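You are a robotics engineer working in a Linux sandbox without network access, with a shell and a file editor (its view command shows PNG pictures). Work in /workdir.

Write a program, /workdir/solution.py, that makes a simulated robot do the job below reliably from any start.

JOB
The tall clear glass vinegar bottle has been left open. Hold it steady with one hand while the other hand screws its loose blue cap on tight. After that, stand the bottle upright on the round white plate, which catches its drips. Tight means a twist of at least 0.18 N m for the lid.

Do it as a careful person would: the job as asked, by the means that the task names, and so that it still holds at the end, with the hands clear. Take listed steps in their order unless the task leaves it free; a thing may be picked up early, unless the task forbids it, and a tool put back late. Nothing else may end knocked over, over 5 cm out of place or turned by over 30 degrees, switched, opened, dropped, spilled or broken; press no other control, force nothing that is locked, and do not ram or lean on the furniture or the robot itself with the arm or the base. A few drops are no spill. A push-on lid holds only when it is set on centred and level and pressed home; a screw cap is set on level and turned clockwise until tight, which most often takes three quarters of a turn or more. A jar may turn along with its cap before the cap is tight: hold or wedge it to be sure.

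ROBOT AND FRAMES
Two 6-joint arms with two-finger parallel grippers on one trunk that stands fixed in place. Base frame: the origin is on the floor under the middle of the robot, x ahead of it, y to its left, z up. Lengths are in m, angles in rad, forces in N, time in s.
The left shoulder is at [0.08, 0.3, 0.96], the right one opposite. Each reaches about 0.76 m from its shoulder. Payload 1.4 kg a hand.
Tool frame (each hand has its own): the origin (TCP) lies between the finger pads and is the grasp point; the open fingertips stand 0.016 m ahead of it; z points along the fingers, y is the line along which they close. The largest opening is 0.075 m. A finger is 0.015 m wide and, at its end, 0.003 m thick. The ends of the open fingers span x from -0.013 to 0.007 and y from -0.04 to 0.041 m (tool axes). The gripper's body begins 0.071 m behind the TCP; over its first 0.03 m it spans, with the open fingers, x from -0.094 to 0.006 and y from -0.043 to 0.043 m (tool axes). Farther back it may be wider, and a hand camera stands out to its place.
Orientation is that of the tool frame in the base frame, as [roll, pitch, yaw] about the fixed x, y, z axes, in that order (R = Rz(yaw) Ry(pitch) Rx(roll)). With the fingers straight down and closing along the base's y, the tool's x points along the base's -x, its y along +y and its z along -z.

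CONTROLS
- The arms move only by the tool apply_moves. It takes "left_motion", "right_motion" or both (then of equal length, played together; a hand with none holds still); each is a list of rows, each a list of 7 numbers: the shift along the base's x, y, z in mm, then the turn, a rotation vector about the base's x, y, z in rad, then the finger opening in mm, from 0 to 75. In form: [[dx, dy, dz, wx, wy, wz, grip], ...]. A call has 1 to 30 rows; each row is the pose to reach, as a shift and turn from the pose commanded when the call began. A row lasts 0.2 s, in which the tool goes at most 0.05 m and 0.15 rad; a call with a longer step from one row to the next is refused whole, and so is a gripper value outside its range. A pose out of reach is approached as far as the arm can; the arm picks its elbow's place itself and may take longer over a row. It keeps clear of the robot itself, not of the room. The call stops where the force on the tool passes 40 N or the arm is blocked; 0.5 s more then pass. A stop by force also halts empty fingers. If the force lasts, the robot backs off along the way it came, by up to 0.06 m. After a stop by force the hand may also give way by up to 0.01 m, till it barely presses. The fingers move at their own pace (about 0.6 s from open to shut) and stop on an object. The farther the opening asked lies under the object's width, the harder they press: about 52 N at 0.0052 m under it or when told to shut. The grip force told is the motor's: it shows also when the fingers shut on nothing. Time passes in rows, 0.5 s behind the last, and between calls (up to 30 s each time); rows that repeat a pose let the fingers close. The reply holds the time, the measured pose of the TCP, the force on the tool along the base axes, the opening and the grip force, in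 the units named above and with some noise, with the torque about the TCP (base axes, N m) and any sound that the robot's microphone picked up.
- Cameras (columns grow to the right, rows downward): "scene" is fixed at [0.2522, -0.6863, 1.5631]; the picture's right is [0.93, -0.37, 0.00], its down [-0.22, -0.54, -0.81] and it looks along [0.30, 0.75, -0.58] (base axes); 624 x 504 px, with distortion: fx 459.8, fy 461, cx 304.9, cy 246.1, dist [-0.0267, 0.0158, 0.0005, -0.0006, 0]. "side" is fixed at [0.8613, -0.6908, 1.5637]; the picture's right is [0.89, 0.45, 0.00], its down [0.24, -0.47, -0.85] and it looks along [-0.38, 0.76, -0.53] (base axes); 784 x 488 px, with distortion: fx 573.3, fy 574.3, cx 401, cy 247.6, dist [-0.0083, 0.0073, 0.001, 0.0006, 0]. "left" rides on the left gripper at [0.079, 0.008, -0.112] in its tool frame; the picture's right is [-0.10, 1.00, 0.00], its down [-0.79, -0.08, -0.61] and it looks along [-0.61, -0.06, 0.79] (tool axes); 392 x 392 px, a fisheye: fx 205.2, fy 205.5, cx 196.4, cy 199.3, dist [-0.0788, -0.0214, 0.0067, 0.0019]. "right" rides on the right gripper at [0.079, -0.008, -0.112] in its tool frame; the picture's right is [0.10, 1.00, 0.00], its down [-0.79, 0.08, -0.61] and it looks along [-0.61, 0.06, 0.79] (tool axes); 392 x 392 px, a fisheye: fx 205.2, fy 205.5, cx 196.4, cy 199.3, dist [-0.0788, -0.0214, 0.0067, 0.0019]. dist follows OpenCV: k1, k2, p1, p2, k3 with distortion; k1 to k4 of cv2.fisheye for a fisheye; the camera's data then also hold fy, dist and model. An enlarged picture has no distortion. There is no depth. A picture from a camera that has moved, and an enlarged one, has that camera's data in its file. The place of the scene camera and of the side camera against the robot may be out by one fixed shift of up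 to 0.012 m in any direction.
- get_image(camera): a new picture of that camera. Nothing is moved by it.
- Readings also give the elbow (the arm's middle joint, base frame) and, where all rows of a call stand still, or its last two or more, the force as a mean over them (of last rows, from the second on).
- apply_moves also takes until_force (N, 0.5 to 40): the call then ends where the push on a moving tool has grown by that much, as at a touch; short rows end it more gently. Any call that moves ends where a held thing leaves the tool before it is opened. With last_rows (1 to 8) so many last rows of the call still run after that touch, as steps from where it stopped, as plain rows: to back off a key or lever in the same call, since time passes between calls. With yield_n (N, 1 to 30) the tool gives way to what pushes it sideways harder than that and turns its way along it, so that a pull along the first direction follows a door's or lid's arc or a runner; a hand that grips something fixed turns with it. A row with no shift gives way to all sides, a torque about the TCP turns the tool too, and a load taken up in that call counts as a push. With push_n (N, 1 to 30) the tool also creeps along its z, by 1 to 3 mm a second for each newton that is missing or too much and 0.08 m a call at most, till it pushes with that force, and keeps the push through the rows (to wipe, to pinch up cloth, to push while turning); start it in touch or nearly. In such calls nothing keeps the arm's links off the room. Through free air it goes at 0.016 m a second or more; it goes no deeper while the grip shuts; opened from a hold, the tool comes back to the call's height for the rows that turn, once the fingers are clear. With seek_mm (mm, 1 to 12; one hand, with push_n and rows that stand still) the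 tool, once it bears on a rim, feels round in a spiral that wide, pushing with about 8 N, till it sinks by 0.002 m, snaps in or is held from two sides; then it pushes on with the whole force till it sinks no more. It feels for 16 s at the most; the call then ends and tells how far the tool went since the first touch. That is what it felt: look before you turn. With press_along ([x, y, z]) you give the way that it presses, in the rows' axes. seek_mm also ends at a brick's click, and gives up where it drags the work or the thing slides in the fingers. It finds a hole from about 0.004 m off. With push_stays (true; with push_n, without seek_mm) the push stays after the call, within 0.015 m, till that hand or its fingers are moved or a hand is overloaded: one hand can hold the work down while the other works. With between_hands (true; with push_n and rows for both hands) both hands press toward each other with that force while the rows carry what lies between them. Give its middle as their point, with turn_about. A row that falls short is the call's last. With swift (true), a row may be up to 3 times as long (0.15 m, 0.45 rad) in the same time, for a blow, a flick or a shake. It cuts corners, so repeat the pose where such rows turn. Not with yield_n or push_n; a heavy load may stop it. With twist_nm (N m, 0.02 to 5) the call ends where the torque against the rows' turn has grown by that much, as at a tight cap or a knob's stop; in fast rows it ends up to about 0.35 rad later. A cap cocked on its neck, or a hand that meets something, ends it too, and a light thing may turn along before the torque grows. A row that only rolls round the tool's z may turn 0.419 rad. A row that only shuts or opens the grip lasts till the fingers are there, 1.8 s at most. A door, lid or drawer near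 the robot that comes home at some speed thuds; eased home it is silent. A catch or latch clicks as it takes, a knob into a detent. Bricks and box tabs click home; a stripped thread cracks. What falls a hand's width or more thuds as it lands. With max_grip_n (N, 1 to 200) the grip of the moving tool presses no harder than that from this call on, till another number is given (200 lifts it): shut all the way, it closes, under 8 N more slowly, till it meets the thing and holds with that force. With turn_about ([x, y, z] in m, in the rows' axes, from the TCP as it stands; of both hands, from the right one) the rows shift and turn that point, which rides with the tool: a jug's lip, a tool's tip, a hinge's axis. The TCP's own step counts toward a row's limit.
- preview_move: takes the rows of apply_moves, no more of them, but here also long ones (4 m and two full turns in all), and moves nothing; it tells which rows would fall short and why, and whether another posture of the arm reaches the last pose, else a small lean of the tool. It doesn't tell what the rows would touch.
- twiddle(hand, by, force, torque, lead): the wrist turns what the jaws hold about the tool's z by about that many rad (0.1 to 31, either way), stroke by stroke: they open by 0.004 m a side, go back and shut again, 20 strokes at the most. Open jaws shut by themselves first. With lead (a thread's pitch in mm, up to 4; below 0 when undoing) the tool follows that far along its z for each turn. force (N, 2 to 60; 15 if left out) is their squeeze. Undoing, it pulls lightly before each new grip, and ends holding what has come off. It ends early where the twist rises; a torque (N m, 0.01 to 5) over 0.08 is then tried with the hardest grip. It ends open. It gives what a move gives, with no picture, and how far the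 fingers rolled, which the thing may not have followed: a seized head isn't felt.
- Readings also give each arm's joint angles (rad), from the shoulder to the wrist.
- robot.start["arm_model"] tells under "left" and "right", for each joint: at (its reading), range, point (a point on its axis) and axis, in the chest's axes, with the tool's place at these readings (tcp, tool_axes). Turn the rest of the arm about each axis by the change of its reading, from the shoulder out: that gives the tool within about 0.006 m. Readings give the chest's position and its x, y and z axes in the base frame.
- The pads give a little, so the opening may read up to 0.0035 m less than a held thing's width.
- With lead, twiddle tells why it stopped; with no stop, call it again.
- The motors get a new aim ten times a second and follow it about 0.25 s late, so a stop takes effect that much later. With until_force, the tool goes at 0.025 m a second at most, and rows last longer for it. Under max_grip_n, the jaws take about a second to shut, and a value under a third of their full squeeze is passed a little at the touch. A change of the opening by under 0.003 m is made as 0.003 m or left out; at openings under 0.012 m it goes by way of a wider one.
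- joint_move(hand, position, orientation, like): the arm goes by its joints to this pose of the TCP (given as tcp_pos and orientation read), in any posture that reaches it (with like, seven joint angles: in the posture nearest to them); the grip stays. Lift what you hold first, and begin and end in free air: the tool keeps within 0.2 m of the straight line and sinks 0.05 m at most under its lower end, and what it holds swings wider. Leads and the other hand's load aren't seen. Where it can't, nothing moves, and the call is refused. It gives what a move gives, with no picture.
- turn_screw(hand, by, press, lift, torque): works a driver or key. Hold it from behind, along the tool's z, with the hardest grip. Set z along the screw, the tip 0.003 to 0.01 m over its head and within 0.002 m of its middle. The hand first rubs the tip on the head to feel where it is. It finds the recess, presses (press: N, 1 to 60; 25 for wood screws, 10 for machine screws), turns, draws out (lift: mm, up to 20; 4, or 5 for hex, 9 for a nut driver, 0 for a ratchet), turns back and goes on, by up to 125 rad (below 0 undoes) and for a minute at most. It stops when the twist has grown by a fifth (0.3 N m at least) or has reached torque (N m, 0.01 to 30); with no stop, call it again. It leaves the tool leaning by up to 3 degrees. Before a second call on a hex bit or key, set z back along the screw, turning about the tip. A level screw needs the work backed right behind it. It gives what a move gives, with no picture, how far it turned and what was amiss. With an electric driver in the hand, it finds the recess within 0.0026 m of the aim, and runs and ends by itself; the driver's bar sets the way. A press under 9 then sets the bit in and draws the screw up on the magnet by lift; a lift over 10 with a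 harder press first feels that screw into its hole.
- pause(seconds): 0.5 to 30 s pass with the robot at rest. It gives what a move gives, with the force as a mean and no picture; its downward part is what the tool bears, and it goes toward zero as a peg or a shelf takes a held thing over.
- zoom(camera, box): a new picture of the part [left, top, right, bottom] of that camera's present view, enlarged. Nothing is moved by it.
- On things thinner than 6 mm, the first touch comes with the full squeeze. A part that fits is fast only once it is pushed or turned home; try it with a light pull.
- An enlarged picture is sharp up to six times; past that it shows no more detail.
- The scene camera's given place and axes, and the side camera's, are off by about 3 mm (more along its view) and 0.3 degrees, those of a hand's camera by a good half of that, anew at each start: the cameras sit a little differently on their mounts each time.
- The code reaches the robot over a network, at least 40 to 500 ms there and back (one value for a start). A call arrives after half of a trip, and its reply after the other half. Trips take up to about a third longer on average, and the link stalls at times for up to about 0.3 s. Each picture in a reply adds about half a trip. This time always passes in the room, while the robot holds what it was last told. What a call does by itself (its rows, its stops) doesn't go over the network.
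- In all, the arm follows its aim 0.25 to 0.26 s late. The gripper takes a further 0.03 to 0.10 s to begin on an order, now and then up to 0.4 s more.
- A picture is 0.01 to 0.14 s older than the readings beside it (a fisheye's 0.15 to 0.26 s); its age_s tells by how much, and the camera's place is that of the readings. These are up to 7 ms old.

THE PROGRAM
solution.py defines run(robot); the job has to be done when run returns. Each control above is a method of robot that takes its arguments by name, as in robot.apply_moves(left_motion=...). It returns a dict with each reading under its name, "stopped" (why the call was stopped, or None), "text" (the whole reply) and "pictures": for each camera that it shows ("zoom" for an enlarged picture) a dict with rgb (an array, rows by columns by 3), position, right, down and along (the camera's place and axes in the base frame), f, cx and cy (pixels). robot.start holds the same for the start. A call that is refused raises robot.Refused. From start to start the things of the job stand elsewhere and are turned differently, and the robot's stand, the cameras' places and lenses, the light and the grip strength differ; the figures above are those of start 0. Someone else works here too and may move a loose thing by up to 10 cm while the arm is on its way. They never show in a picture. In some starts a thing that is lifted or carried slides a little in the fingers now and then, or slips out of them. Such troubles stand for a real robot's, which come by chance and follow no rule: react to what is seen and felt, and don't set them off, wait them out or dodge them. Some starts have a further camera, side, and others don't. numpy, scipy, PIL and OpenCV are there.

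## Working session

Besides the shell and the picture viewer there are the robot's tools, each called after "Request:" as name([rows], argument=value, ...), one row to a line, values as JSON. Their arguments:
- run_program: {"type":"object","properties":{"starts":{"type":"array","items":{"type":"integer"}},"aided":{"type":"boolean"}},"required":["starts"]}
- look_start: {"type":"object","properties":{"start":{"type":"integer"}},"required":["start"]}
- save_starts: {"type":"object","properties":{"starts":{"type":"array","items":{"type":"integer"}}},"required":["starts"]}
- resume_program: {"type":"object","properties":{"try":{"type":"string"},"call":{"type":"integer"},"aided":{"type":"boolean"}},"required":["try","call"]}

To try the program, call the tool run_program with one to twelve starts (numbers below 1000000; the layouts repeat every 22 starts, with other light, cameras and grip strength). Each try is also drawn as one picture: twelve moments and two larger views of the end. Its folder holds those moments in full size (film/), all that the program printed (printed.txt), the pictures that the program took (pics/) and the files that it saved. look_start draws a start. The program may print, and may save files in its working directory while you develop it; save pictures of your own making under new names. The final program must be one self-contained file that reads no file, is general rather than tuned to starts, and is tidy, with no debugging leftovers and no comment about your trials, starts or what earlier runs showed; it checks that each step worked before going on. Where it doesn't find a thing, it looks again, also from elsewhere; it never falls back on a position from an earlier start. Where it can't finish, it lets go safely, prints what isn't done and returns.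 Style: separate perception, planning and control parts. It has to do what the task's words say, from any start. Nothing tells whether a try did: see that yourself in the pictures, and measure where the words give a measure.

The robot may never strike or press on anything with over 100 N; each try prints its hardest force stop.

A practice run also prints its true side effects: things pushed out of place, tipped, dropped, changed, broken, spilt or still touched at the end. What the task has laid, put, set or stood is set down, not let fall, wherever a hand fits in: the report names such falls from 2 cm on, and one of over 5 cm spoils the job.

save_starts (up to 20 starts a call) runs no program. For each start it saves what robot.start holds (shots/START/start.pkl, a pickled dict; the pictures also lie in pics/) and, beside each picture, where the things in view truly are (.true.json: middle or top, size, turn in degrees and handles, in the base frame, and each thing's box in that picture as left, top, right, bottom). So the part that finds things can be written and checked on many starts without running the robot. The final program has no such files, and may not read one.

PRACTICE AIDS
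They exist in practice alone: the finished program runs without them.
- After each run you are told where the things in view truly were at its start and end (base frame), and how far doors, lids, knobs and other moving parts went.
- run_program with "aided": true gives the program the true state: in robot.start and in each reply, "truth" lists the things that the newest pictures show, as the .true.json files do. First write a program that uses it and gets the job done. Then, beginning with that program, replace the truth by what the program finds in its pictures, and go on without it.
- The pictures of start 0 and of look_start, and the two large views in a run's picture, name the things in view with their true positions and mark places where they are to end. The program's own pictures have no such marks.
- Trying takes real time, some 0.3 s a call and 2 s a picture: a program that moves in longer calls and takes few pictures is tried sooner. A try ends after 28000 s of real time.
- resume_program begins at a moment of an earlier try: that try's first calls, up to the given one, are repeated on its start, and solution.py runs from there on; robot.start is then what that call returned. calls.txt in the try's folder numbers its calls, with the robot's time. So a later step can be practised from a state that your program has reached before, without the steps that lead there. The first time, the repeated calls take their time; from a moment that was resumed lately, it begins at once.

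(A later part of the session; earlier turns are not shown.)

```bash
cd /workdir; ls; wc -l src/*.py dev/*.py; cat dev/build.sh; cat src/a_base.py src/b_perception.py
```

```text
dev
pics
runs
shots
solution.py
src
start0
   108 src/a_base.py
   400 src/b_perception.py
   221 src/c_planning.py
   193 src/d_control.py
   414 src/e_job.py
    52 dev/arm.py
    16 dev/c1.py
    13 dev/c2.py
    16 dev/c3.py
    12 dev/c4.py
    18 dev/c5.py
    12 dev/c6.py
    13 dev/c7.py
    29 dev/c8.py
     5 dev/data.py
    20 dev/e1.py
    40 dev/e2.py
    22 dev/e3.py
    19 dev/e4.py
    28 dev/e5.py
    19 dev/e6.py
    24 dev/e7.py
    39 dev/e8.py
     4 dev/fitx.py
    65 dev/harness.py
    37 dev/kin.py
    23 dev/load.py
    11 dev/mont.py
   108 dev/perc.py
    10 dev/sheet.py
    23 dev/show.py
    15 dev/survey.py
    16 dev/t0.py
    14 dev/t1.py
    18 dev/t2.py
    31 dev/t3.py
    72 dev/xlib.py
  2180 total
cd /workdir; cat src/*.py dev/harness.py > solution.py; echo "$1" >> solution.py; echo "run = _wrap(run)" >> solution.py; python3 -c "import solution"
"""Screw the blue cap on to the vinegar bottle, then stand the bottle on the white plate.

The right hand fetches the cap and screws it on in strokes while the left hand holds the
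bottle; the left hand then carries the bottle to the plate.  Both hands grip from the side,
because the arms cannot point straight down over the counter.

Parts: geometry, perception, planning, control and the job itself.
"""
from dataclasses import dataclass
from typing import Callable

import cv2
import numpy as np
from scipy.ndimage import maximum_filter1d
from scipy.spatial.transform import Rotation

# ======================================================================================
# Geometry
# ======================================================================================

UP = np.array([0.0, 0.0, 1.0])
FLAT = np.array([1.0, 1.0, 0.0])
ZERO = np.zeros(3)

# The things, in metres from the middle of their foot.  A profile lists (radius, height).
CAP_PROFILE = [(0.0158, 0.0), (0.0158, 0.001), (0.01513, 0.0156), (0.01457, 0.0169), (0.0133, 0.0174)]
CAP_RADIUS, CAP_HEIGHT = 0.016, 0.018
RING_PROFILE = [(0.01526, 0.2129), (0.01514, 0.2172)]  # the blue ring under the bottle's thread
RING_HEIGHT = 0.215
BOTTLE_RADIUS, BOTTLE_HEIGHT = 0.033, 0.233
LABEL_RADIUS, LABEL_BOTTOM, LABEL_TOP, LABEL_HALF_SPAN = 0.0328, 0.017, 0.121, np.radians(115)
PANEL_FROM, PANEL_TO = np.radians(61), np.radians(109)  # white panels on both sides of the label's middle
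PLATE_RADIUS, PLATE_HEIGHT, PLATE_FLOOR = 0.0997, 0.0195, 0.009
COUNTER_THICKNESS = 0.04


def unit(vector):
    return vector / np.linalg.norm(vector, axis=-1, keepdims=True)


def length(vector):
    return float(np.linalg.norm(vector))


def rotation(rotation_vector):
    return Rotation.from_rotvec(rotation_vector).as_matrix()


def turn_between(old_axes, new_axes):
    return Rotation.from_matrix(new_axes @ old_axes.T).as_rotvec()


def angle_between(first, second):
    return float(np.arctan2(length(np.cross(first, second)), first @ second))


def circle(radius, angles, height):
    return np.stack(np.broadcast_arrays(radius * np.cos(angles), radius * np.sin(angles), height), -1)


def box_corners(low, high):
    return np.array(np.meshgrid(*zip(low, high))).reshape(3, -1).T


def axes_around(axis, toward):
    """Axes whose z is `axis` and whose x points as nearly as it can along `toward`."""
    x = unit(toward - axis * (toward @ axis))
    return np.column_stack([x, np.cross(axis, x), axis])


@dataclass
class Pose:
    origin: np.ndarray
    axes: np.ndarray

    @classmethod
    def upright(cls, origin, yaw=0.0):
        return cls(np.array(origin, float), rotation(yaw * UP))

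    @property
    def axis(self):
        return self.axes[:, 2]

    @property
    def lean(self):
        return angle_between(self.axis, UP)

    def at(self, height):
        return self.origin + height * self.axis

    def place(self, points):
        return self.origin + points @ self.axes.T

    def local(self, points):
        return (points - self.origin) @ self.axes

    def carry(self, pose):
        return Pose(self.place(pose.origin), self.axes @ pose.axes)

    def relative(self, pose):
        return Pose(self.local(pose.origin), self.axes.T @ pose.axes)

    def shifted(self, shift):
        return Pose(self.origin + shift, self.axes)

    def facing(self, point):
        return Pose(self.origin, axes_around(self.axis, point - self.origin))


# ======================================================================================
# Perception
# ======================================================================================


def blueness(colours):
    return (colours[..., 2] - colours[..., 0]) / (colours[..., 2] + colours[..., 0] + 20)


def inkiness(colours):
    """Blue and dark: holds also for the label's pale back, as it shows through the glass."""
    return blueness(colours) - 0.1 * np.log(np.maximum(colours.mean(-1) / 100, 1))


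def redness(colours):
    return (colours[..., 0] - colours[..., 1]) / (colours[..., 0] + colours[..., 1] + 20)


def whiteness(colours):
    return 0.3 * np.log(colours.min(-1) + 10) - 1.3


def white_balance(picture):
    """Channel gains that make the room's light surfaces grey."""
    colours = picture["rgb"].reshape(-1, 3)
    light = colours[(colours.min(1) > 90) & (colours.max(1) < 245)]
    grey = np.median(light, 0) if len(light) > 500 else np.ones(3)
    return (grey.max() / grey).astype(np.float32)


def camera_pose(picture):
    return Pose(np.array(picture["position"], float),
                np.column_stack([picture["right"], picture["down"], picture["along"]]))


class View:
    """A picture with its camera's place and lens."""

    def __init__(self, picture, gains, pose):
        self.lens, self.pose, self.eye = picture, pose, pose.origin
        self.rgb = cv2.GaussianBlur(np.minimum(picture["rgb"] * gains, 255), (0, 0), 0.8)
        self.size = np.array(self.rgb.shape[1::-1])

    def project(self, points):
        lens = self.lens
        x, y, z = np.moveaxis(self.pose.local(points), -1, 0)
        if lens.get("model") == "fisheye":
            radius = np.maximum(np.hypot(x, y), 1e-9)
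            angle = np.arctan2(radius, z)
            scale = angle * np.polyval([*lens["dist"][::-1], 1], angle * angle) / radius
            x, y = x * scale, y * scale
        else:
            z = np.maximum(z, 1e-3)
            x, y = x / z, y / z
            if "dist" in lens:
                k1, k2, p1, p2, k3 = lens["dist"]
                r2 = np.minimum(x * x + y * y, 2.0)
                scale = np.polyval([k3, k2, k1, 1], r2)
                x, y = (x * scale + 2 * p1 * x * y + p2 * (r2 + 2 * x * x),
                        y * scale + 2 * p2 * x * y + p1 * (r2 + 2 * y * y))
        return np.stack([lens["cx"] + lens["f"] * x, lens["cy"] + lens.get("fy", lens["f"]) * y], -1)

    def pixels_per_metre(self, point):
        return self.lens["f"] / length(point - self.eye)

    def sample(self, image, pixels):
        """Values of an image of this view at a table of pixels; NaN outside the picture."""
        return cv2.remap(image, pixels.astype(np.float32), None, cv2.INTER_LINEAR, borderValue=(np.nan,) * 3)


# --- Outlines: points on a thing's edges, and their outward normals in the picture ----


def hull_outline(view, pose, profile, count, span=np.pi):
    """The silhouette of a convex turned body, within `span` of the side that faces the eye."""
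    pose = pose.facing(view.eye)
    angles = np.linspace(-np.pi, np.pi, 120, endpoint=False)
    surface = np.concatenate([circle(radius, angles, height) for radius, height in profile])
    pixels = view.project(pose.place(surface))
    hull = cv2.convexHull(pixels.astype(np.float32), returnPoints=False)[:, 0]
    hull = np.append(hull, hull[0])
    sides = np.diff(pixels[hull], axis=0)
    along = np.append(0, np.cumsum(np.linalg.norm(sides, axis=1)))
    stations = (np.arange(count) + 0.5) / count * along[-1]
    points = np.column_stack([np.interp(stations, along, column) for column in surface[hull].T])
    side = np.searchsorted(along, stations) - 1
    normals = unit(sides[side, ::-1] * [1, -1])
    normals *= np.sign(np.sum(normals * (pixels[hull[side]] - pixels.mean(0)), 1))[:, None]
    keep = np.abs(np.arctan2(points[:, 1], points[:, 0])) <= span
    return pose.place(points[keep]), normals[keep]


def curve_outline(view, pose, points, outward):
    pixels = view.project(pose.place(points))
    normals = unit(np.gradient(pixels, axis=0)[:, ::-1] * [1, -1])
    outside = view.project(pose.place(points + 0.001 * outward)) - pixels
    return pose.place(points), normals * np.sign(np.sum(normals * outside, 1))[:, None]


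def joined(*outlines):
    return tuple(np.concatenate(parts) for parts in zip(*outlines))


def cap_outline(view, pose):
    return hull_outline(view, pose, CAP_PROFILE, 120)


def ring_outline(view, pose, count=120):
    radius, height = RING_PROFILE[0]
    if pose.local(view.eye)[2] > height:
        return hull_outline(view, pose, RING_PROFILE, count, np.radians(112))
    underside = circle(radius, np.linspace(-1.1, 1.1, count // 4), height)
    return joined(hull_outline(view, pose, RING_PROFILE, count, np.radians(92)),
                  curve_outline(view, pose.facing(view.eye), underside, -UP))


def behind_label(eye, points):
    """Whether the label on the near wall hides these points of the far wall (bottle's frame)."""
    rays = points - eye
    to_other_wall = -2 * np.sum(points[:, :2] * rays[:, :2], 1) / np.sum(rays[:, :2] ** 2, 1)
    x, y, z = (points + rays * to_other_wall[:, None]).T
    return ((to_other_wall < -1e-3) & (LABEL_BOTTOM - 0.002 < z) & (z < LABEL_TOP + 0.002)
            & (np.abs(np.arctan2(y, x)) < LABEL_HALF_SPAN + 0.05))


def label_outline(view, pose):
    """The edges of the label's blue, also those seen from behind through the glass."""
    eye = pose.local(view.eye)
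    bearing = np.arctan2(eye[1], eye[0])
    graze = np.arccos(min(LABEL_RADIUS / length(eye[:2]), 0.99))
    angles = np.linspace(-LABEL_HALF_SPAN, LABEL_HALF_SPAN, 48)[1:-1]
    heights = np.linspace(LABEL_BOTTOM + 0.012, LABEL_TOP - 0.012, 16)

    def face_on(angle):
        return np.abs(np.arccos(np.cos(angle - bearing)) - graze) > 0.35

    curves = [(circle(LABEL_RADIUS, angles, LABEL_BOTTOM), -UP, face_on(angles)),
              (circle(LABEL_RADIUS, angles, LABEL_TOP), UP, face_on(angles))]
    for side in (-1, 1):
        for angle in (side * PANEL_FROM, side * LABEL_HALF_SPAN):
            curves.append((circle(LABEL_RADIUS, angle, heights), circle(side, angle + np.pi / 2, 0), face_on(angle)))
        flank = bearing + side * graze
        curves.append((circle(LABEL_RADIUS, flank, heights), circle(1, flank, 0), np.cos(flank) > np.cos(PANEL_FROM)))
    outlines = []
    for points, outward, shown in curves:
        keep = shown & ~behind_label(eye, points)
        outlines.append([part[keep] for part in curve_outline(view, pose, points, outward)])
    return joined(*outlines)


def bottle_outline(view, pose):
    return joined(label_outline(view, pose), ring_outline(view, pose, 56))


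def plate_outline(view, pose):
    return hull_outline(view, pose, [(PLATE_RADIUS, PLATE_HEIGHT)], 120)


# --- Likeness: a quick score for many places, from probes on both sides of an edge ----


def cap_likeness(probe):
    around = np.linspace(-np.pi, np.pi, 12, endpoint=False)
    inside = probe(np.concatenate([circle(0.014, np.linspace(-0.8, 0.8, 3), 0.008), circle(0.008, around[::3], 0.015)]))
    outside = probe(circle(0.025, around, np.where(np.cos(around) > 0.3, -0.001, np.where(np.cos(around) < -0.3, 0.021, 0.009))))
    return np.clip(inside, -0.1, 0.3).mean(1) - 1.5 * np.clip(outside, 0, 0.3).mean(1)


def bottle_likeness(probe):
    def edge(inside, outside):
        inside = probe(inside)
        return np.clip(np.minimum(inside - probe(outside), 2 * inside), -0.05, 0.2)

    columns = np.arcsin(np.linspace(-0.8, 0.8, 7))
    angles = np.concatenate([columns, np.pi - columns])
    heights = np.linspace(LABEL_BOTTOM, LABEL_TOP, 6)[1:-1]
    rims = [edge(circle(LABEL_RADIUS, angles, height - step), circle(LABEL_RADIUS, angles, height + step))
            .reshape(-1, 2, len(columns)).max(1) for height, step in ((LABEL_BOTTOM, -0.004), (LABEL_TOP, 0.004))]
    beside = probe(np.concatenate([circle(LABEL_RADIUS + 0.008, side * np.pi / 2, heights) for side in (-1, 1)]))
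    shoulder = probe(circle(0.02, columns[::2], LABEL_TOP + 0.02))
    ring = probe(np.concatenate([circle(0.015, columns[1::2] * 2, RING_HEIGHT + k * 0.003) for k in (-1, 0, 1)]))
    return (np.minimum(*rims).mean(1) + 0.4 * np.clip(ring.max(1), 0, 0.15)
            - np.clip(beside, 0, 0.2).mean(1) - np.clip(shoulder, 0, 0.2).mean(1))


def plate_likeness(probe):
    around = np.linspace(-np.pi, np.pi, 24, endpoint=False)
    inside = probe(circle(PLATE_RADIUS - 0.009, around, PLATE_HEIGHT))
    return np.clip(inside - probe(circle(PLATE_RADIUS + 0.012, around, PLATE_HEIGHT)), -0.1, 0.25).mean(1)


@dataclass
class Shape:
    """What a thing looks like, and how it is searched for."""
    name: str
    outline: Callable
    likeness: Callable
    tint: Callable      # tells the thing's colour from its surroundings
    least_tint: float
    middle: float       # height of the middle of the ball that holds it
    radius: float       # radius of that ball
    breadth: float      # its own radius about its axis
    least_support: float
    grain: float        # spacing of the places that a search tries
    yaws: int = 1       # how many turns about its axis look different


CAP = Shape("cap", cap_outline, cap_likeness, blueness, 0.06, 0.009, 0.02, CAP_RADIUS, 0.55, 0.004)
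RING = Shape("ring", ring_outline, None, blueness, 0.04, RING_HEIGHT, 0.017, CAP_RADIUS, 0.4, 0.002)
BOTTLE = Shape("bottle", bottle_outline, bottle_likeness, inkiness, 0.0, 0.115, 0.12, BOTTLE_RADIUS, 0.52, 0.004, yaws=18)
LABEL = Shape("label", label_outline, None, inkiness, 0.0, 0.07, 0.065, BOTTLE_RADIUS, 0.4, 0.004)
PLATE = Shape("plate", plate_outline, plate_likeness, whiteness, 0.0, PLATE_HEIGHT, 0.1, PLATE_RADIUS, 0.4, 0.008)


@dataclass
class Sighting:
    pose: Pose
    support: float      # the share of the outline that lies on edges of the picture


def likely_places(view, shape, low, high, count):
    """The places in the box from `low` to `high` where the picture looks most like the shape."""
    corners = box_corners(low, high)
    sight = Pose(view.eye, axes_around(unit(corners.mean(0) - view.eye), UP))
    near, far = sight.local(corners).min(0), sight.local(corners).max(0)
    near[2] = max(near[2], 0.08)
    layers = 2 + int(np.log(max(far[2] / near[2], 1)) * shape.radius / (1.5 * shape.grain))
    depths = np.geomspace(near[2], max(far[2], near[2]), max(layers, 2 + int(2 * (far[2] - near[2]) / min(high - low))))
    grid = np.meshgrid(np.arange(near[0], far[0], shape.grain), np.arange(near[1], far[1], shape.grain), depths)
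    places = sight.place(np.stack(grid, -1).reshape(-1, 3))
    places = places[np.all((places >= low) & (places <= high), 1)]
    pixels = view.project(places + shape.middle * UP)
    places = places[np.all((pixels > 0) & (pixels < view.size), 1)]
    if len(places) == 0:
        return []
    blur = 0.3 * shape.grain * view.pixels_per_metre(corners.mean(0))
    tint = shape.tint(cv2.GaussianBlur(view.rgb, (0, 0), blur))

    def scores_of(batch):
        toward = unit((view.eye - batch) * FLAT)
        axes = np.stack([toward, np.cross(UP, toward), np.broadcast_to(UP, toward.shape)], 1)
        return shape.likeness(lambda points: np.nan_to_num(
            view.sample(tint, view.project(batch[:, None] + points @ axes)), nan=-0.1))

    scores = np.concatenate([scores_of(batch) for batch in np.array_split(places, len(places) // 8000 + 1)])
    rays = unit(places + shape.middle * UP - view.eye)
    found = []
    while len(found) < count and scores.max() > 0.015:
        best = scores.argmax()
        found.append(places[best])
        scores[np.linalg.norm(rays - rays[best], axis=1) * length(places[best] - view.eye) < 3 * shape.grain] = -1
    return found


def find_edges(view, shape, pixels, normals, reach):
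    """How far along each normal the picture steps out of the shape's colour, and whether it does."""
    steps = np.arange(-reach - 8, reach + 4.01, 0.5)
    line = pixels[:, None] + steps[:, None] * normals[:, None]
    sideways = normals[:, None, ::-1] * [1, -1]
    colours = sum(view.sample(view.rgb, line + k * sideways) for k in (-1, 0, 1)) / 3
    tint = shape.tint(colours)
    at = np.arange(15, len(steps) - 7)
    change = np.nan_to_num(colours[:, at + 2] - colours[:, at - 2])
    strength = np.sqrt(np.sum(change ** 2, -1) + 2 * (change[..., 0] - change[..., 2]) ** 2)
    inside = maximum_filter1d(np.nan_to_num(tint, nan=-1), 13, axis=1)[:, at - 8]
    leaves = ((inside > shape.least_tint) & (inside - tint[:, at + 6] > np.maximum(0.04, 0.5 * inside))
              & (tint[:, at + 2] < tint[:, at - 2]) & (strength > 10))
    peaks = leaves[:, 1:-1] & (strength[:, 1:-1] >= strength[:, :-2]) & (strength[:, 1:-1] > strength[:, 2:])
    merit = np.where(peaks, strength[:, 1:-1] * np.exp(-0.5 * (steps[at][1:-1] / reach) ** 2), 0)
    best = merit.argmax(1) + 1
    before, peak, after = (strength[np.arange(len(pixels)), best + k] for k in (-1, 0, 1))
    offsets = steps[at][best] + 0.25 * (before - after) / np.minimum(before - 2 * peak + after, -1e-6)
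    return offsets, merit.max(1) > 0


def fit(view, shape, pose, slack, lean_spread=0.05, rounds=6):
    """Move a pose, which may be out by `slack` metres, till the outline lies on the picture's edges."""
    expected_axis = pose.axis
    prior = np.diag(np.array([0.05, 0.05, 0.05, lean_spread, lean_spread, 0.1]) ** -2.0)
    widest = max(3.0, slack * view.pixels_per_metre(pose.at(shape.middle)))
    support = 0.0
    for reach in np.geomspace(widest, 2.0, rounds):
        points, normals = shape.outline(view, pose)
        pixels = view.project(points)
        offsets, found = find_edges(view, shape, pixels, normals, reach)
        if found.sum() < 12:
            return Sighting(pose, 0.0)
        middle = pose.at(shape.middle)
        motions = [*np.eye(3), *(np.cross(axis, points - middle) for axis in pose.axes.T)]
        slopes = np.column_stack([np.sum((view.project(points + 1e-5 * motion) - pixels) * normals, 1) / 1e-5
                                  for motion in motions])[found]
        offsets = offsets[found]
        pull = prior @ np.concatenate([ZERO, np.cross(pose.axis, expected_axis) @ pose.axes])
        step = np.zeros(6)
        for width in np.geomspace(0.5 * reach, max(0.5, 0.05 * reach), 8):
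            weighted = slopes.T / (1 + ((offsets - slopes @ step) / width) ** 2)
            step = np.linalg.solve(weighted @ slopes + prior, weighted @ offsets + pull)
        axes = pose.axes @ rotation(step[3:])
        pose = Pose(middle + step[:3] - shape.middle * axes[:, 2], axes)
        support = np.sum(np.abs(offsets - slopes @ step) < 1.0) / len(points)
    return Sighting(pose, support)


def fit_upright(view, shape, place, slack, lean_spread=0.05):
    """Fit a thing that stands near `place`, turned any way about its axis."""
    poses = [Pose.upright(place, 2 * np.pi * k / shape.yaws) for k in range(shape.yaws)]
    if len(poses) > 1:
        rough = sorted((fit(view, shape, pose, slack, lean_spread, 2) for pose in poses), key=lambda s: -s.support)
        poses = [Pose(s.pose.origin, axes_around(UP, s.pose.axes[:, 0])) for s in rough[:3]]
    return max((fit(view, shape, pose, slack, lean_spread) for pose in poses), key=lambda s: s.support)


def counter_edge(views, height):
    """The x of the red counter's front edge, or None."""
    xs, ys = np.arange(0.33, 0.76, 0.002), np.arange(-0.38, 0.1, 0.01)
    response = np.zeros(len(xs))
    for view in views:
        # From in front of the edge, the red ends at the underside of the slab.
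        heights = height - COUNTER_THICKNESS * (view.eye[0] < xs)
        points = np.stack(np.broadcast_arrays(xs, ys[:, None], heights), -1)
        red = np.clip(view.sample(redness(view.rgb), view.project(points)), 0.02, 0.1)
        rise = np.nan_to_num(np.gradient(red, axis=1)).mean(0)
        response += np.convolve(rise, np.hanning(17), "same")
    return float(xs[response.argmax()]) if response.max() > 0.015 else None


class Camera:
    """Takes pictures with one camera, fixed or on an arm, and finds things in them."""

    def __init__(self, robot, name, arm=None):
        self.robot, self.name, self.arm = robot, name, arm
        self.picture = robot.start["pictures"][name]
        self.gains = white_balance(self.picture)
        self.mount = arm.read_pose.relative(camera_pose(self.picture)) if arm else None

    @property
    def pose(self):
        return self.arm.pose.carry(self.mount) if self.arm else camera_pose(self.picture)

    def box_around(self, points):
        """The part of the picture that is worth enlarging to see these points, or None."""
        wide = View(self.picture, self.gains, self.pose)
        pixels = np.clip(wide.project(points), 0, wide.size)
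        half = max(np.ptp(pixels, axis=0).max() / 2, wide.size.min() / 12)
        if half > 0.35 * wide.size.min():
            return None
        middle = np.clip((pixels.min(0) + pixels.max(0)) / 2, half, wide.size - half)
        if self.arm and length(np.abs(middle - wide.size / 2) + half) > 0.85 * wide.lens["f"]:
            return None
        return [int(side) for side in (*(middle - half), *(middle + half))]

    def look(self, box=None):
        """A new picture, of the whole view or of a box in it."""
        if box:
            picture = self.robot.zoom(camera=self.name, box=box)["pictures"]["zoom"]
        else:
            picture = self.picture = self.robot.get_image(camera=self.name)["pictures"][self.name]
            self.gains = white_balance(picture)
        if self.arm:
            self.mount = self.arm.read_pose.relative(camera_pose(picture))
        return View(picture, self.gains, self.pose if self.arm else camera_pose(picture))

    def box_on(self, centre, radius):
        across = axes_around(unit(centre - self.pose.origin), UP)
        return self.box_around(Pose(centre, across).place(circle(radius, np.arange(8) * np.pi / 4, 0)))

    def find(self, shape, middle, spread):
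        """The best sighting of a thing that stands within `spread` (x, y, z) of `middle`, or None."""
        low, high = middle - spread, middle + spread
        margin = shape.breadth * FLAT
        wide_box = self.box_around(box_corners(low - margin, high + margin + 2 * shape.middle * UP))
        wide, best = self.look(wide_box), None
        for place in likely_places(wide, shape, low, high, 4):
            centre = place + shape.middle * UP
            box = self.box_on(centre, 1.1 * shape.radius + 2 * shape.grain)
            closer = box and (not wide_box or wide_box[2] - wide_box[0] > 1.5 * (box[2] - box[0]))
            view = self.look(box) if closer else wide
            sighting = fit_upright(view, shape, place, 2 * shape.grain, 0.05 if self.arm else 0.01)
            beyond = np.abs(sighting.pose.origin - middle) - spread
            if beyond.max() < 0.03 * length(centre - view.eye) and sighting.pose.lean < 0.25:
                if sighting.support > (best.support if best else shape.least_support):
                    best = sighting
            if best and best.support > shape.least_support + 0.15:
                break
        return best


def fit_around(view, shape, pose, span, lean_spread=0.05):
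    """Fit a small thing that may lie up to `span` across the line of sight from where it is expected."""
    middle = pose.at(shape.middle)
    across = axes_around(unit(middle - view.eye), UP)[:, :2]
    steps = np.arange(-span, span + 1e-6, 0.001)
    shifts = np.stack(np.meshgrid(steps, steps), -1).reshape(-1, 2) @ across.T
    points, normals = shape.outline(view, pose)
    pixels = view.project(points + shifts[:, None])
    depth = 0.001 * view.pixels_per_metre(middle) * normals
    tint = np.clip(shape.tint(view.rgb), 0, 0.25)
    contrast = np.nan_to_num(view.sample(tint, pixels - depth) - view.sample(tint, pixels + depth)).mean(1)
    return fit(view, shape, pose.shifted(shifts[contrast.argmax()]), 0.003, lean_spread)
```

```bash
cd /workdir; cat src/c_planning.py src/d_control.py
```

```text
# ======================================================================================
# Planning
# ======================================================================================


def tool_axes(heading, tilt):
    """Fingers pointing toward `heading`, `tilt` up from straight down, closing level (degrees)."""
    heading, tilt = np.radians([heading, tilt])
    z = circle(np.sin(tilt), heading, -np.cos(tilt))
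    y = circle(1, heading + np.pi / 2, 0)
    return np.column_stack([np.cross(y, z), y, z])


def ahead(tool):
    """The level direction in which a tool's fingers point."""
    return unit(tool.axis * FLAT)


class Linkage:
    """An arm's kinematics.  Joints: base, shoulder, elbow, wrist pitch, wrist yaw, roll."""

    SHOULDER, UPPER_ARM, FOREARM, WRIST, HAND, HAND_DROP = 0.02, 0.264, 0.2523, 0.0739, 0.1664, 0.0435
    LOWEST = np.array([-2.5, -1.53, 0.1, -1.29, -1.53, -2.05])
    HIGHEST = np.array([2.5, 2.05, 2.8, 1.775, 1.53, 2.05])

    def __init__(self, base):
        self.base = base

    def joints(self, tool):
        x, _, z = tool.axes.T
        wrist = tool.origin - self.HAND * z - self.HAND_DROP * x - self.base
        swing = np.arctan2(wrist[1], wrist[0])
        outward = np.array([np.cos(swing), np.sin(swing), 0.0])
        yaw = np.arcsin(outward[0] * z[1] - outward[1] * z[0])
        pitch = np.arctan2(z @ outward, z[2]) % (2 * np.pi)
        out = wrist @ outward - self.SHOULDER - self.WRIST * np.sin(pitch)
        up = wrist[2] - self.WRIST * np.cos(pitch)
        a, b = self.UPPER_ARM, self.FOREARM
        elbow = np.arccos(np.clip((out * out + up * up - a * a - b * b) / (2 * a * b), -1, 1))
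        shoulder = np.arctan2(out, up) - np.arctan2(b * np.sin(elbow), a + b * np.cos(elbow))
        unrolled = np.cos(pitch) * outward - np.sin(pitch) * UP
        roll = np.arctan2(-unrolled @ tool.axes[:, 1], unrolled @ x)
        return np.array([swing, shoulder, elbow, pitch - shoulder - elbow, yaw, roll])

    def tool(self, joints):
        """The tool's pose, and its shift and turn for each joint's motion (6 by 6)."""
        swing, yaw, roll = joints[[0, 4, 5]]
        outward, across = circle(1, swing + np.array([0, np.pi / 2]), 0)
        pitches = np.cumsum(joints[1:4])[:, None]
        upper_arm, forearm, wrist_link = np.sin(pitches) * outward + np.cos(pitches) * UP
        shoulder = self.base + self.SHOULDER * outward
        elbow = shoulder + self.UPPER_ARM * upper_arm
        wrist = elbow + self.FOREARM * forearm
        hand = wrist + self.WRIST * wrist_link
        unrolled = np.cross(across, wrist_link)
        z = np.cos(yaw) * wrist_link + np.sin(yaw) * across
        x = np.cos(roll) * unrolled + np.sin(roll) * np.cross(z, unrolled)
        tool = Pose(hand + self.HAND * z + self.HAND_DROP * x, np.column_stack([x, np.cross(z, x), z]))
        axes = np.array([UP, across, across, across, -unrolled, z])
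        pivots = np.array([self.base, shoulder, elbow, wrist, hand, hand])
        return tool, np.hstack([np.cross(axes, tool.origin - pivots), axes]).T


@dataclass
class Obstacle:
    """An upright cylinder on the counter."""
    foot: np.ndarray
    radius: float
    height: float

    def distance(self, points):
        offsets = points - self.foot
        return float(np.min(np.maximum(np.linalg.norm(offsets * FLAT, axis=-1) - self.radius,
                                       offsets[..., 2] - self.height)))


CAMERA_SPOT, CAMERA_SIZE = np.array([0.079, 0.0, -0.112]), 0.014  # tool frame
FINGERTIP = np.array([0.007, 0.0, 0.016])                         # the tips' lower corner
WIDE_OPEN, CAP_OPEN, STROKE_OPEN = 0.075, 0.056, 0.046
LEVEL_TILT = 85
BOTTLE_GRIP_HEIGHT, CAP_GRIP_HEIGHT = 0.113, 0.012
GRIP_DEPTH = 0.004                                                # of a thing's axis behind the TCP
STAGING_INSET, EDGE_MARGIN = 0.05, 0.015                           # of the cap from the counter's edge
STROKE = 48                                                       # degrees


def hand_points(tool, opening):
    """Points on the outside of a hand and its camera."""
    half = opening / 2
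    side = np.array([[0.007, half + 0.003, 0.016], [-0.013, half + 0.003, 0.016],
                     [0.007, half + 0.014, -0.02], [-0.05, half + 0.014, -0.02],
                     [0.006, half + 0.025, -0.06], [-0.094, half + 0.025, -0.06],
                     [0.006, 0.045, -0.1], [0.0, 0.045, -0.15], [0.0, 0.045, -0.2], [0.0, 0.045, -0.25],
                     CAMERA_SPOT + [CAMERA_SIZE, 0.02, 0.0]])
    return tool.place(np.concatenate([side, side * [1, -1, 1]]))


def clearance(tools, opening, obstacles):
    points = np.concatenate([hand_points(tool, opening) for tool in tools])
    return min((obstacle.distance(points) for obstacle in obstacles), default=1.0)


def grip_on(foot, height, heading, tilt):
    axes = tool_axes(heading, tilt)
    return Pose(foot + height * UP + GRIP_DEPTH * unit(axes[:, 2] * FLAT), axes)


def backed_off(tool, back, up):
    return tool.shifted(up * UP - back * ahead(tool))


def cheapest(options):
    """The plan of the (cost, plan) pair that costs least, or None."""
    return min(options, key=lambda option: option[0], default=(0, None))[1]


def plan_steep_grip(arm, cap, obstacles):
    """A grip on a cap that lies far in on the counter.

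    The hand slopes down so steeply that its camera stays above the counter.
    """
    options = []
    for tilt in range(46, 61, 2):
        tip_drop = -(tool_axes(0, tilt) @ FINGERTIP)[2]
        camera_drop = CAMERA_SIZE - (tool_axes(0, tilt) @ CAMERA_SPOT)[2]
        height = max(tip_drop + 0.003, camera_drop + 0.002)
        if height - tip_drop > CAP_HEIGHT - 0.006:
            break
        for heading in range(-40, 81, 4):
            grip = grip_on(cap - 2 * GRIP_DEPTH * circle(1, np.radians(heading), 0), height, heading, tilt)
            path = [grip, backed_off(grip, 0.0, 0.015), backed_off(grip, 0.05, 0.04)]
            slack, room = arm.slack(path), clearance(path, CAP_OPEN, obstacles)
            if slack > 0 and room > 0.005:
                cost = (tilt - 46) / 5 + abs(heading - 15) / 60 + 0.05 / (slack + 0.03) + 0.03 / min(room, 0.04)
                options.append((cost, grip))
    return cheapest(options)


def plan_bottle_grip(arm, bottle, obstacles):
    """(heading, tilt) of a grip on the bottle's body."""
    options = []
    for tilt in (84, 87, 90, 93):
        for heading in range(-70, 31, 4):
            grip = grip_on(bottle, BOTTLE_GRIP_HEIGHT, heading, tilt)
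            path = [grip, backed_off(grip, 0.0, 0.015), backed_off(grip, 0.06, 0.01), backed_off(grip, 0.12, 0.03)]
            slack, room = arm.slack(path), clearance(path, WIDE_OPEN, obstacles)
            if slack > 0 and room > 0.002:
                cost = (tilt - 84) / 6 + abs(heading + 50) / 20 + 0.15 / (slack + 0.03) + 0.01 / min(room, 0.03)
                options.append((cost, (heading, tilt)))
    return cheapest(options)


def plan_strokes(arm, bottle):
    """The heading at which the screwing hand begins its strokes, or None."""
    for heading in range(70, 55, -2):
        if arm.slack([grip_on(bottle, BOTTLE_HEIGHT + rise, heading - turned, LEVEL_TILT)
                      for rise in (0.0, 0.035) for turned in (0, STROKE)]) > 0.12:
            return heading
    return None


def plan_staging(arm, grip, cap, edge, obstacles):
    """A place near the counter's edge where a level hand can take the cap.

    Level, the hand's camera hangs below the counter's top, so it has to stay in front of the edge.
    """
    options = []
    for y in np.arange(-0.36, -0.19, 0.02):
        place = np.array([edge + STAGING_INSET, y, cap[2]])
        carry = [grip.shifted(share * (place - cap) + 0.012 * UP) for share in np.linspace(0.3, 1, 4)]
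        heading = plan_level_grip(arm, place, edge, obstacles)
        if heading is not None and arm.slack(carry) > 0 and clearance(carry, CAP_OPEN, obstacles) > 0.005:
            options.append((abs(y + 0.28), place))
    return cheapest(options)


def plan_level_grip(arm, cap, edge, obstacles):
    """The heading of a level grip on a cap that lies near the counter's edge, or None."""
    options = []
    for heading in range(-20, 31, 5):
        grip = grip_on(cap, CAP_GRIP_HEIGHT, heading, LEVEL_TILT)
        path = [grip, backed_off(grip, 0.03, 0.06)]
        if (EDGE_MARGIN < cap[0] - edge and grip.place(CAMERA_SPOT)[0] < edge - 0.035
                and arm.slack(path) > 0 and clearance(path, CAP_OPEN, obstacles) > 0.02):
            options.append((abs(heading - 5), heading))
    return cheapest(options)


def plan_work_spot(left, right, bottle, heading, tilt, edge, obstacles):
    """(place, heading) for the held bottle, near where it stands, at which both hands can work."""
    inset = BOTTLE_RADIUS + 0.03
    spots = [np.array([x, y, bottle[2]]) for x in np.arange(max(edge + inset, 0.55), 0.68, 0.015)
             for y in np.arange(-0.14, 0.0, 0.015)]
    options = []
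    for spot in [bottle] + spots:
        first = plan_strokes(right, spot)
        if first is None:
            continue
        way = [bottle + share * (spot - bottle) for share in np.linspace(0.2, 1, 5)]
        if any(obstacle.distance(np.array(way)) < BOTTLE_RADIUS + 0.012 for obstacle in obstacles):
            continue
        for turned_to in {heading, -50}:
            grips = [grip_on(spot, BOTTLE_GRIP_HEIGHT + rise, turned_to, tilt) for rise in (0, 0.015)]
            if (first - STROKE - turned_to > 55 and left.slack(grips) > 0.02
                    and clearance(grips, WIDE_OPEN, obstacles) > 0.002):
                moved = spot is not bottle or turned_to != heading
                options.append((moved + 5 * length(spot - bottle) + (70 - first) / 8, (spot, turned_to)))
    return cheapest(options)


def plan_heading_at(arm, place, heading, tilt):
    """The heading, as near to the given one as is handy, with which to stand the bottle at `place`."""
    options = []
    for turned_to in range(-70, 41, 5):
        grip = grip_on(place, BOTTLE_GRIP_HEIGHT, turned_to, tilt)
        slack = arm.slack([grip, backed_off(grip, 0.0, 0.03), backed_off(grip, 0.08, 0.01)])
        if slack > 0:
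            options.append((abs(turned_to - heading) / 100 + 0.2 / (slack + 0.05), turned_to))
    return cheapest(options)


# ======================================================================================
# Control
# ======================================================================================


class Setback(Exception):
    """A step did not work; it may be tried again."""


class Link:
    """The robot's moves, and the readings of the latest one."""

    def __init__(self, robot):
        self.robot, self.readings = robot, robot.start

    def play(self, side, rows, **options):
        self.readings = self.robot.apply_moves(**{side + "_motion": rows}, **options)
        return self.readings["stopped"]


class Calibration:
    """A Kalman filter for the offsets between an arm's read joint angles and its true ones.

    Its state: six offsets, then the foot of the upright thing that the hand's camera watches.
    """

    SPREAD = np.radians([0.7, 0.7, 0.7, 3.5, 3.0, 3.0])
    DRIFT = np.radians([0.1, 0.2, 0.2, 0.5, 0.5, 0.5])   # for each radian that the joints move

    def __init__(self, linkage):
        self.linkage = linkage
        self.state = np.zeros(9)
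        self.covariance = np.diag(np.append(self.SPREAD, [1.0, 1.0, 1.0]) ** 2)
        self.joints = None

    @property
    def offsets(self):
        return self.state[:6]

    @property
    def foot(self):
        return self.state[6:].copy()

    def watch(self, place, spread):
        """Begin anew on the leading coordinates of the watched foot that `place` gives."""
        for index, value in enumerate(place, 6):
            self.state[index] = value
            self.covariance[index] = self.covariance[:, index] = 0
            self.covariance[index, index] = spread ** 2

    def slopes(self, joints, point):
        """How the misfit of a seen point and of the seen vertical change with the state."""
        tool, motions = self.linkage.tool(joints + self.offsets)
        shifts = motions[:3] + np.cross(motions[3:].T, point - tool.origin).T
        return np.block([[shifts, -np.eye(3)], [np.cross(motions[3:].T, UP).T[:2], np.zeros((2, 3))]])

    def doubt(self, joints):
        """Standard deviations of where the watched foot will be seen."""
        slopes = self.slopes(joints, self.foot)[:3]
        return np.sqrt(np.diag(slopes @ self.covariance @ slopes.T))

    def learn(self, joints, in_tool, height, noise, lean_noise):
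        """Take in a thing's pose in the tool's frame, as measured `height` up its axis."""
        if self.joints is not None:
            self.covariance[:6, :6] += np.diag(self.DRIFT ** 2 * length(joints - self.joints))
        self.joints = joints
        seen = self.linkage.tool(joints + self.offsets)[0].carry(in_tool)
        misfit = np.append(seen.at(height) - self.foot - height * UP, seen.axis[:2])
        slopes = self.slopes(joints, seen.at(height))
        noises = np.diag([noise ** 2] * 3 + [lean_noise ** 2] * 2)
        expected = slopes @ self.covariance @ slopes.T + noises
        if misfit[:2] @ np.linalg.solve(expected[:2, :2], misfit[:2]) > 12:
            self.watch(self.foot[:2], 0.1)
            expected = slopes @ self.covariance @ slopes.T + noises
        gain = self.covariance @ slopes.T @ np.linalg.inv(expected)
        self.state = self.state - gain @ misfit
        self.covariance = self.covariance - gain @ expected @ gain.T


class Arm:
    """Moves one hand to true poses, making up for its joints' offsets, sag and friction."""

    STIFFNESS = np.array([80.0, 80.0, 80.0, 10.0, 10.0, 10.0])     # N m per rad
    FRICTION = np.array([3.5, 13.0, 9.0, 8.0, 5.0, 5.0]) * 1e-3    # lag of a sliding joint, rad
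    REVERSAL = np.array([6.0, 2.5, 6.0, 8.0, 8.0, 6.0]) * 1e-3     # travel over which that lag turns round

    def __init__(self, link, side):
        self.link, self.side = link, side
        shoulder = np.array([0.06, 0.3 if side == "left" else -0.3, 0.0])
        self.linkage = Linkage(np.array(link.readings["chest position"]) + shoulder)
        self.calibration = Calibration(self.linkage)
        self.aim = self.read_pose       # the pose last commanded
        self.sag = np.zeros(6)          # the joints' steady lag behind their aim
        self.drag = np.zeros(6)         # -1 to 1: the way in which friction holds each joint back
        self.force = ZERO               # what the hand is to push with
        self.opening = WIDE_OPEN

    def reading(self, name):
        return self.link.readings[f"{self.side}_{name}"]

    @property
    def read_pose(self):
        return Pose(np.array(self.reading("tcp_pos")),
                    Rotation.from_euler("xyz", self.reading("orientation")).as_matrix())

    @property
    def joints(self):
        return self.linkage.joints(self.read_pose)

    @property
    def pose(self):
        return self.linkage.tool(self.joints + self.calibration.offsets)[0]

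    @property
    def width(self):
        return self.reading("gripper_width")

    def joints_for(self, tool):
        return self.linkage.joints(tool) - self.calibration.offsets

    def slack(self, tools):
        """How far, in radians, the joints stay from their limits at these poses."""
        joints = np.array([self.joints_for(tool) for tool in tools])
        room = np.minimum(joints - Linkage.LOWEST, Linkage.HIGHEST - joints)
        room[:, 2] = np.minimum(0.5 * (joints[:, 2] - 0.22), room[:, 2])
        return float(room.min())

    def give(self, joints, force):
        return self.linkage.tool(joints)[1][:3].T @ force / self.STIFFNESS

    def commands(self, goal, pivot, force, count):
        """The poses to command so that the point `pivot` of the tool goes straight to its goal."""
        start, joints, drag = self.pose, self.joints, self.drag.copy()
        shift, turn = goal.place(pivot) - start.place(pivot), turn_between(start.axes, goal.axes)
        strain = self.linkage.joints(self.aim) - joints - self.sag - self.FRICTION * drag - self.give(joints, self.force)
        poses = []
        for share in np.arange(1, count + 1) / count:
            axes = rotation(share * turn) @ start.axes
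            step = self.joints_for(Pose(start.place(pivot) + share * shift - axes @ pivot, axes)) - joints
            joints = joints + step
            drag += (np.sign(step) - drag) * (1 - np.exp(-np.abs(step) / self.REVERSAL))
            lead = self.sag + self.FRICTION * drag + self.give(joints, self.force + share * (force - self.force))
            aim = np.clip(joints + lead + (1 - share) * strain, Linkage.LOWEST, Linkage.HIGHEST)
            poses.append(self.linkage.tool(aim)[0])
        return poses, drag

    def move(self, goal=None, pivot=ZERO, force=None, speed=0.12, turning=0.45, rest=0, free=True, **options):
        """One straight move.  In `free` air, the lag that is left teaches the joints' sag."""
        start, before = self.pose, self.joints
        goal, force = goal or start, self.force if force is None else force
        seconds = max(length(goal.place(pivot) - start.place(pivot)) / speed,
                      length(turn_between(start.axes, goal.axes)) / turning, length(force - self.force) / 5)
        for count in range(int(np.clip(np.ceil(seconds / 0.2), 2, 30 - rest)), 31 - rest):
            poses, drag = self.commands(goal, pivot, force, count)
            if all(length(b.origin - a.origin) < 0.045 and length(turn_between(a.axes, b.axes)) < 0.14
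                   for a, b in zip([self.aim] + poses, poses)):
                break
        rows = [[*map(float, 1000 * (pose.origin - self.aim.origin)), *map(float, turn_between(self.aim.axes, pose.axes)),
                 1000 * self.opening] for pose in poses + poses[-1:] * rest]
        stopped = self.link.play(self.side, rows, **options)
        if stopped:
            self.aim, self.force, self.drag = self.read_pose, ZERO, np.zeros(6)
            raise Setback(f"the {self.side} hand was stopped: {stopped}")
        self.aim, self.force = poses[-1], force
        lag = self.linkage.joints(self.aim) - self.joints - self.give(self.joints, force)
        if free:
            travel = self.joints - before
            moved = 1 - np.exp(-np.abs(travel) / self.REVERSAL)
            likely = np.where((np.abs(drag) > 0.9) & (np.abs(travel) > 0.03), drag,
                              self.drag + (np.sign(travel) - self.drag) * moved)
            self.sag += 0.5 * moved * (lag - self.sag - self.FRICTION * likely)
            self.sag += 0.5 * (np.clip(self.sag, lag - 1.15 * self.FRICTION, lag + 1.15 * self.FRICTION) - self.sag)
        self.drag = np.clip((lag - self.sag) / self.FRICTION, -1.15, 1.15)

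    def settle(self, goal, tolerance=0.0015, tries=3, pivot=ZERO, **manner):
        """Move, and correct till the hand is there.  Tells whether it is."""
        for _ in range(tries):
            self.move(goal, pivot, **manner)
            tool = self.pose
            if (length(tool.place(pivot) - goal.place(pivot)) < tolerance
                    and length(turn_between(tool.axes, goal.axes)) < 0.01 + 4 * tolerance):
                return True
        return False

    def shut(self, squeeze):
        self.opening = 0.0
        self.move(rest=6, free=False, max_grip_n=squeeze)

    def open(self, opening):
        self.opening = opening
        self.move(force=ZERO, rest=3, free=False)
```

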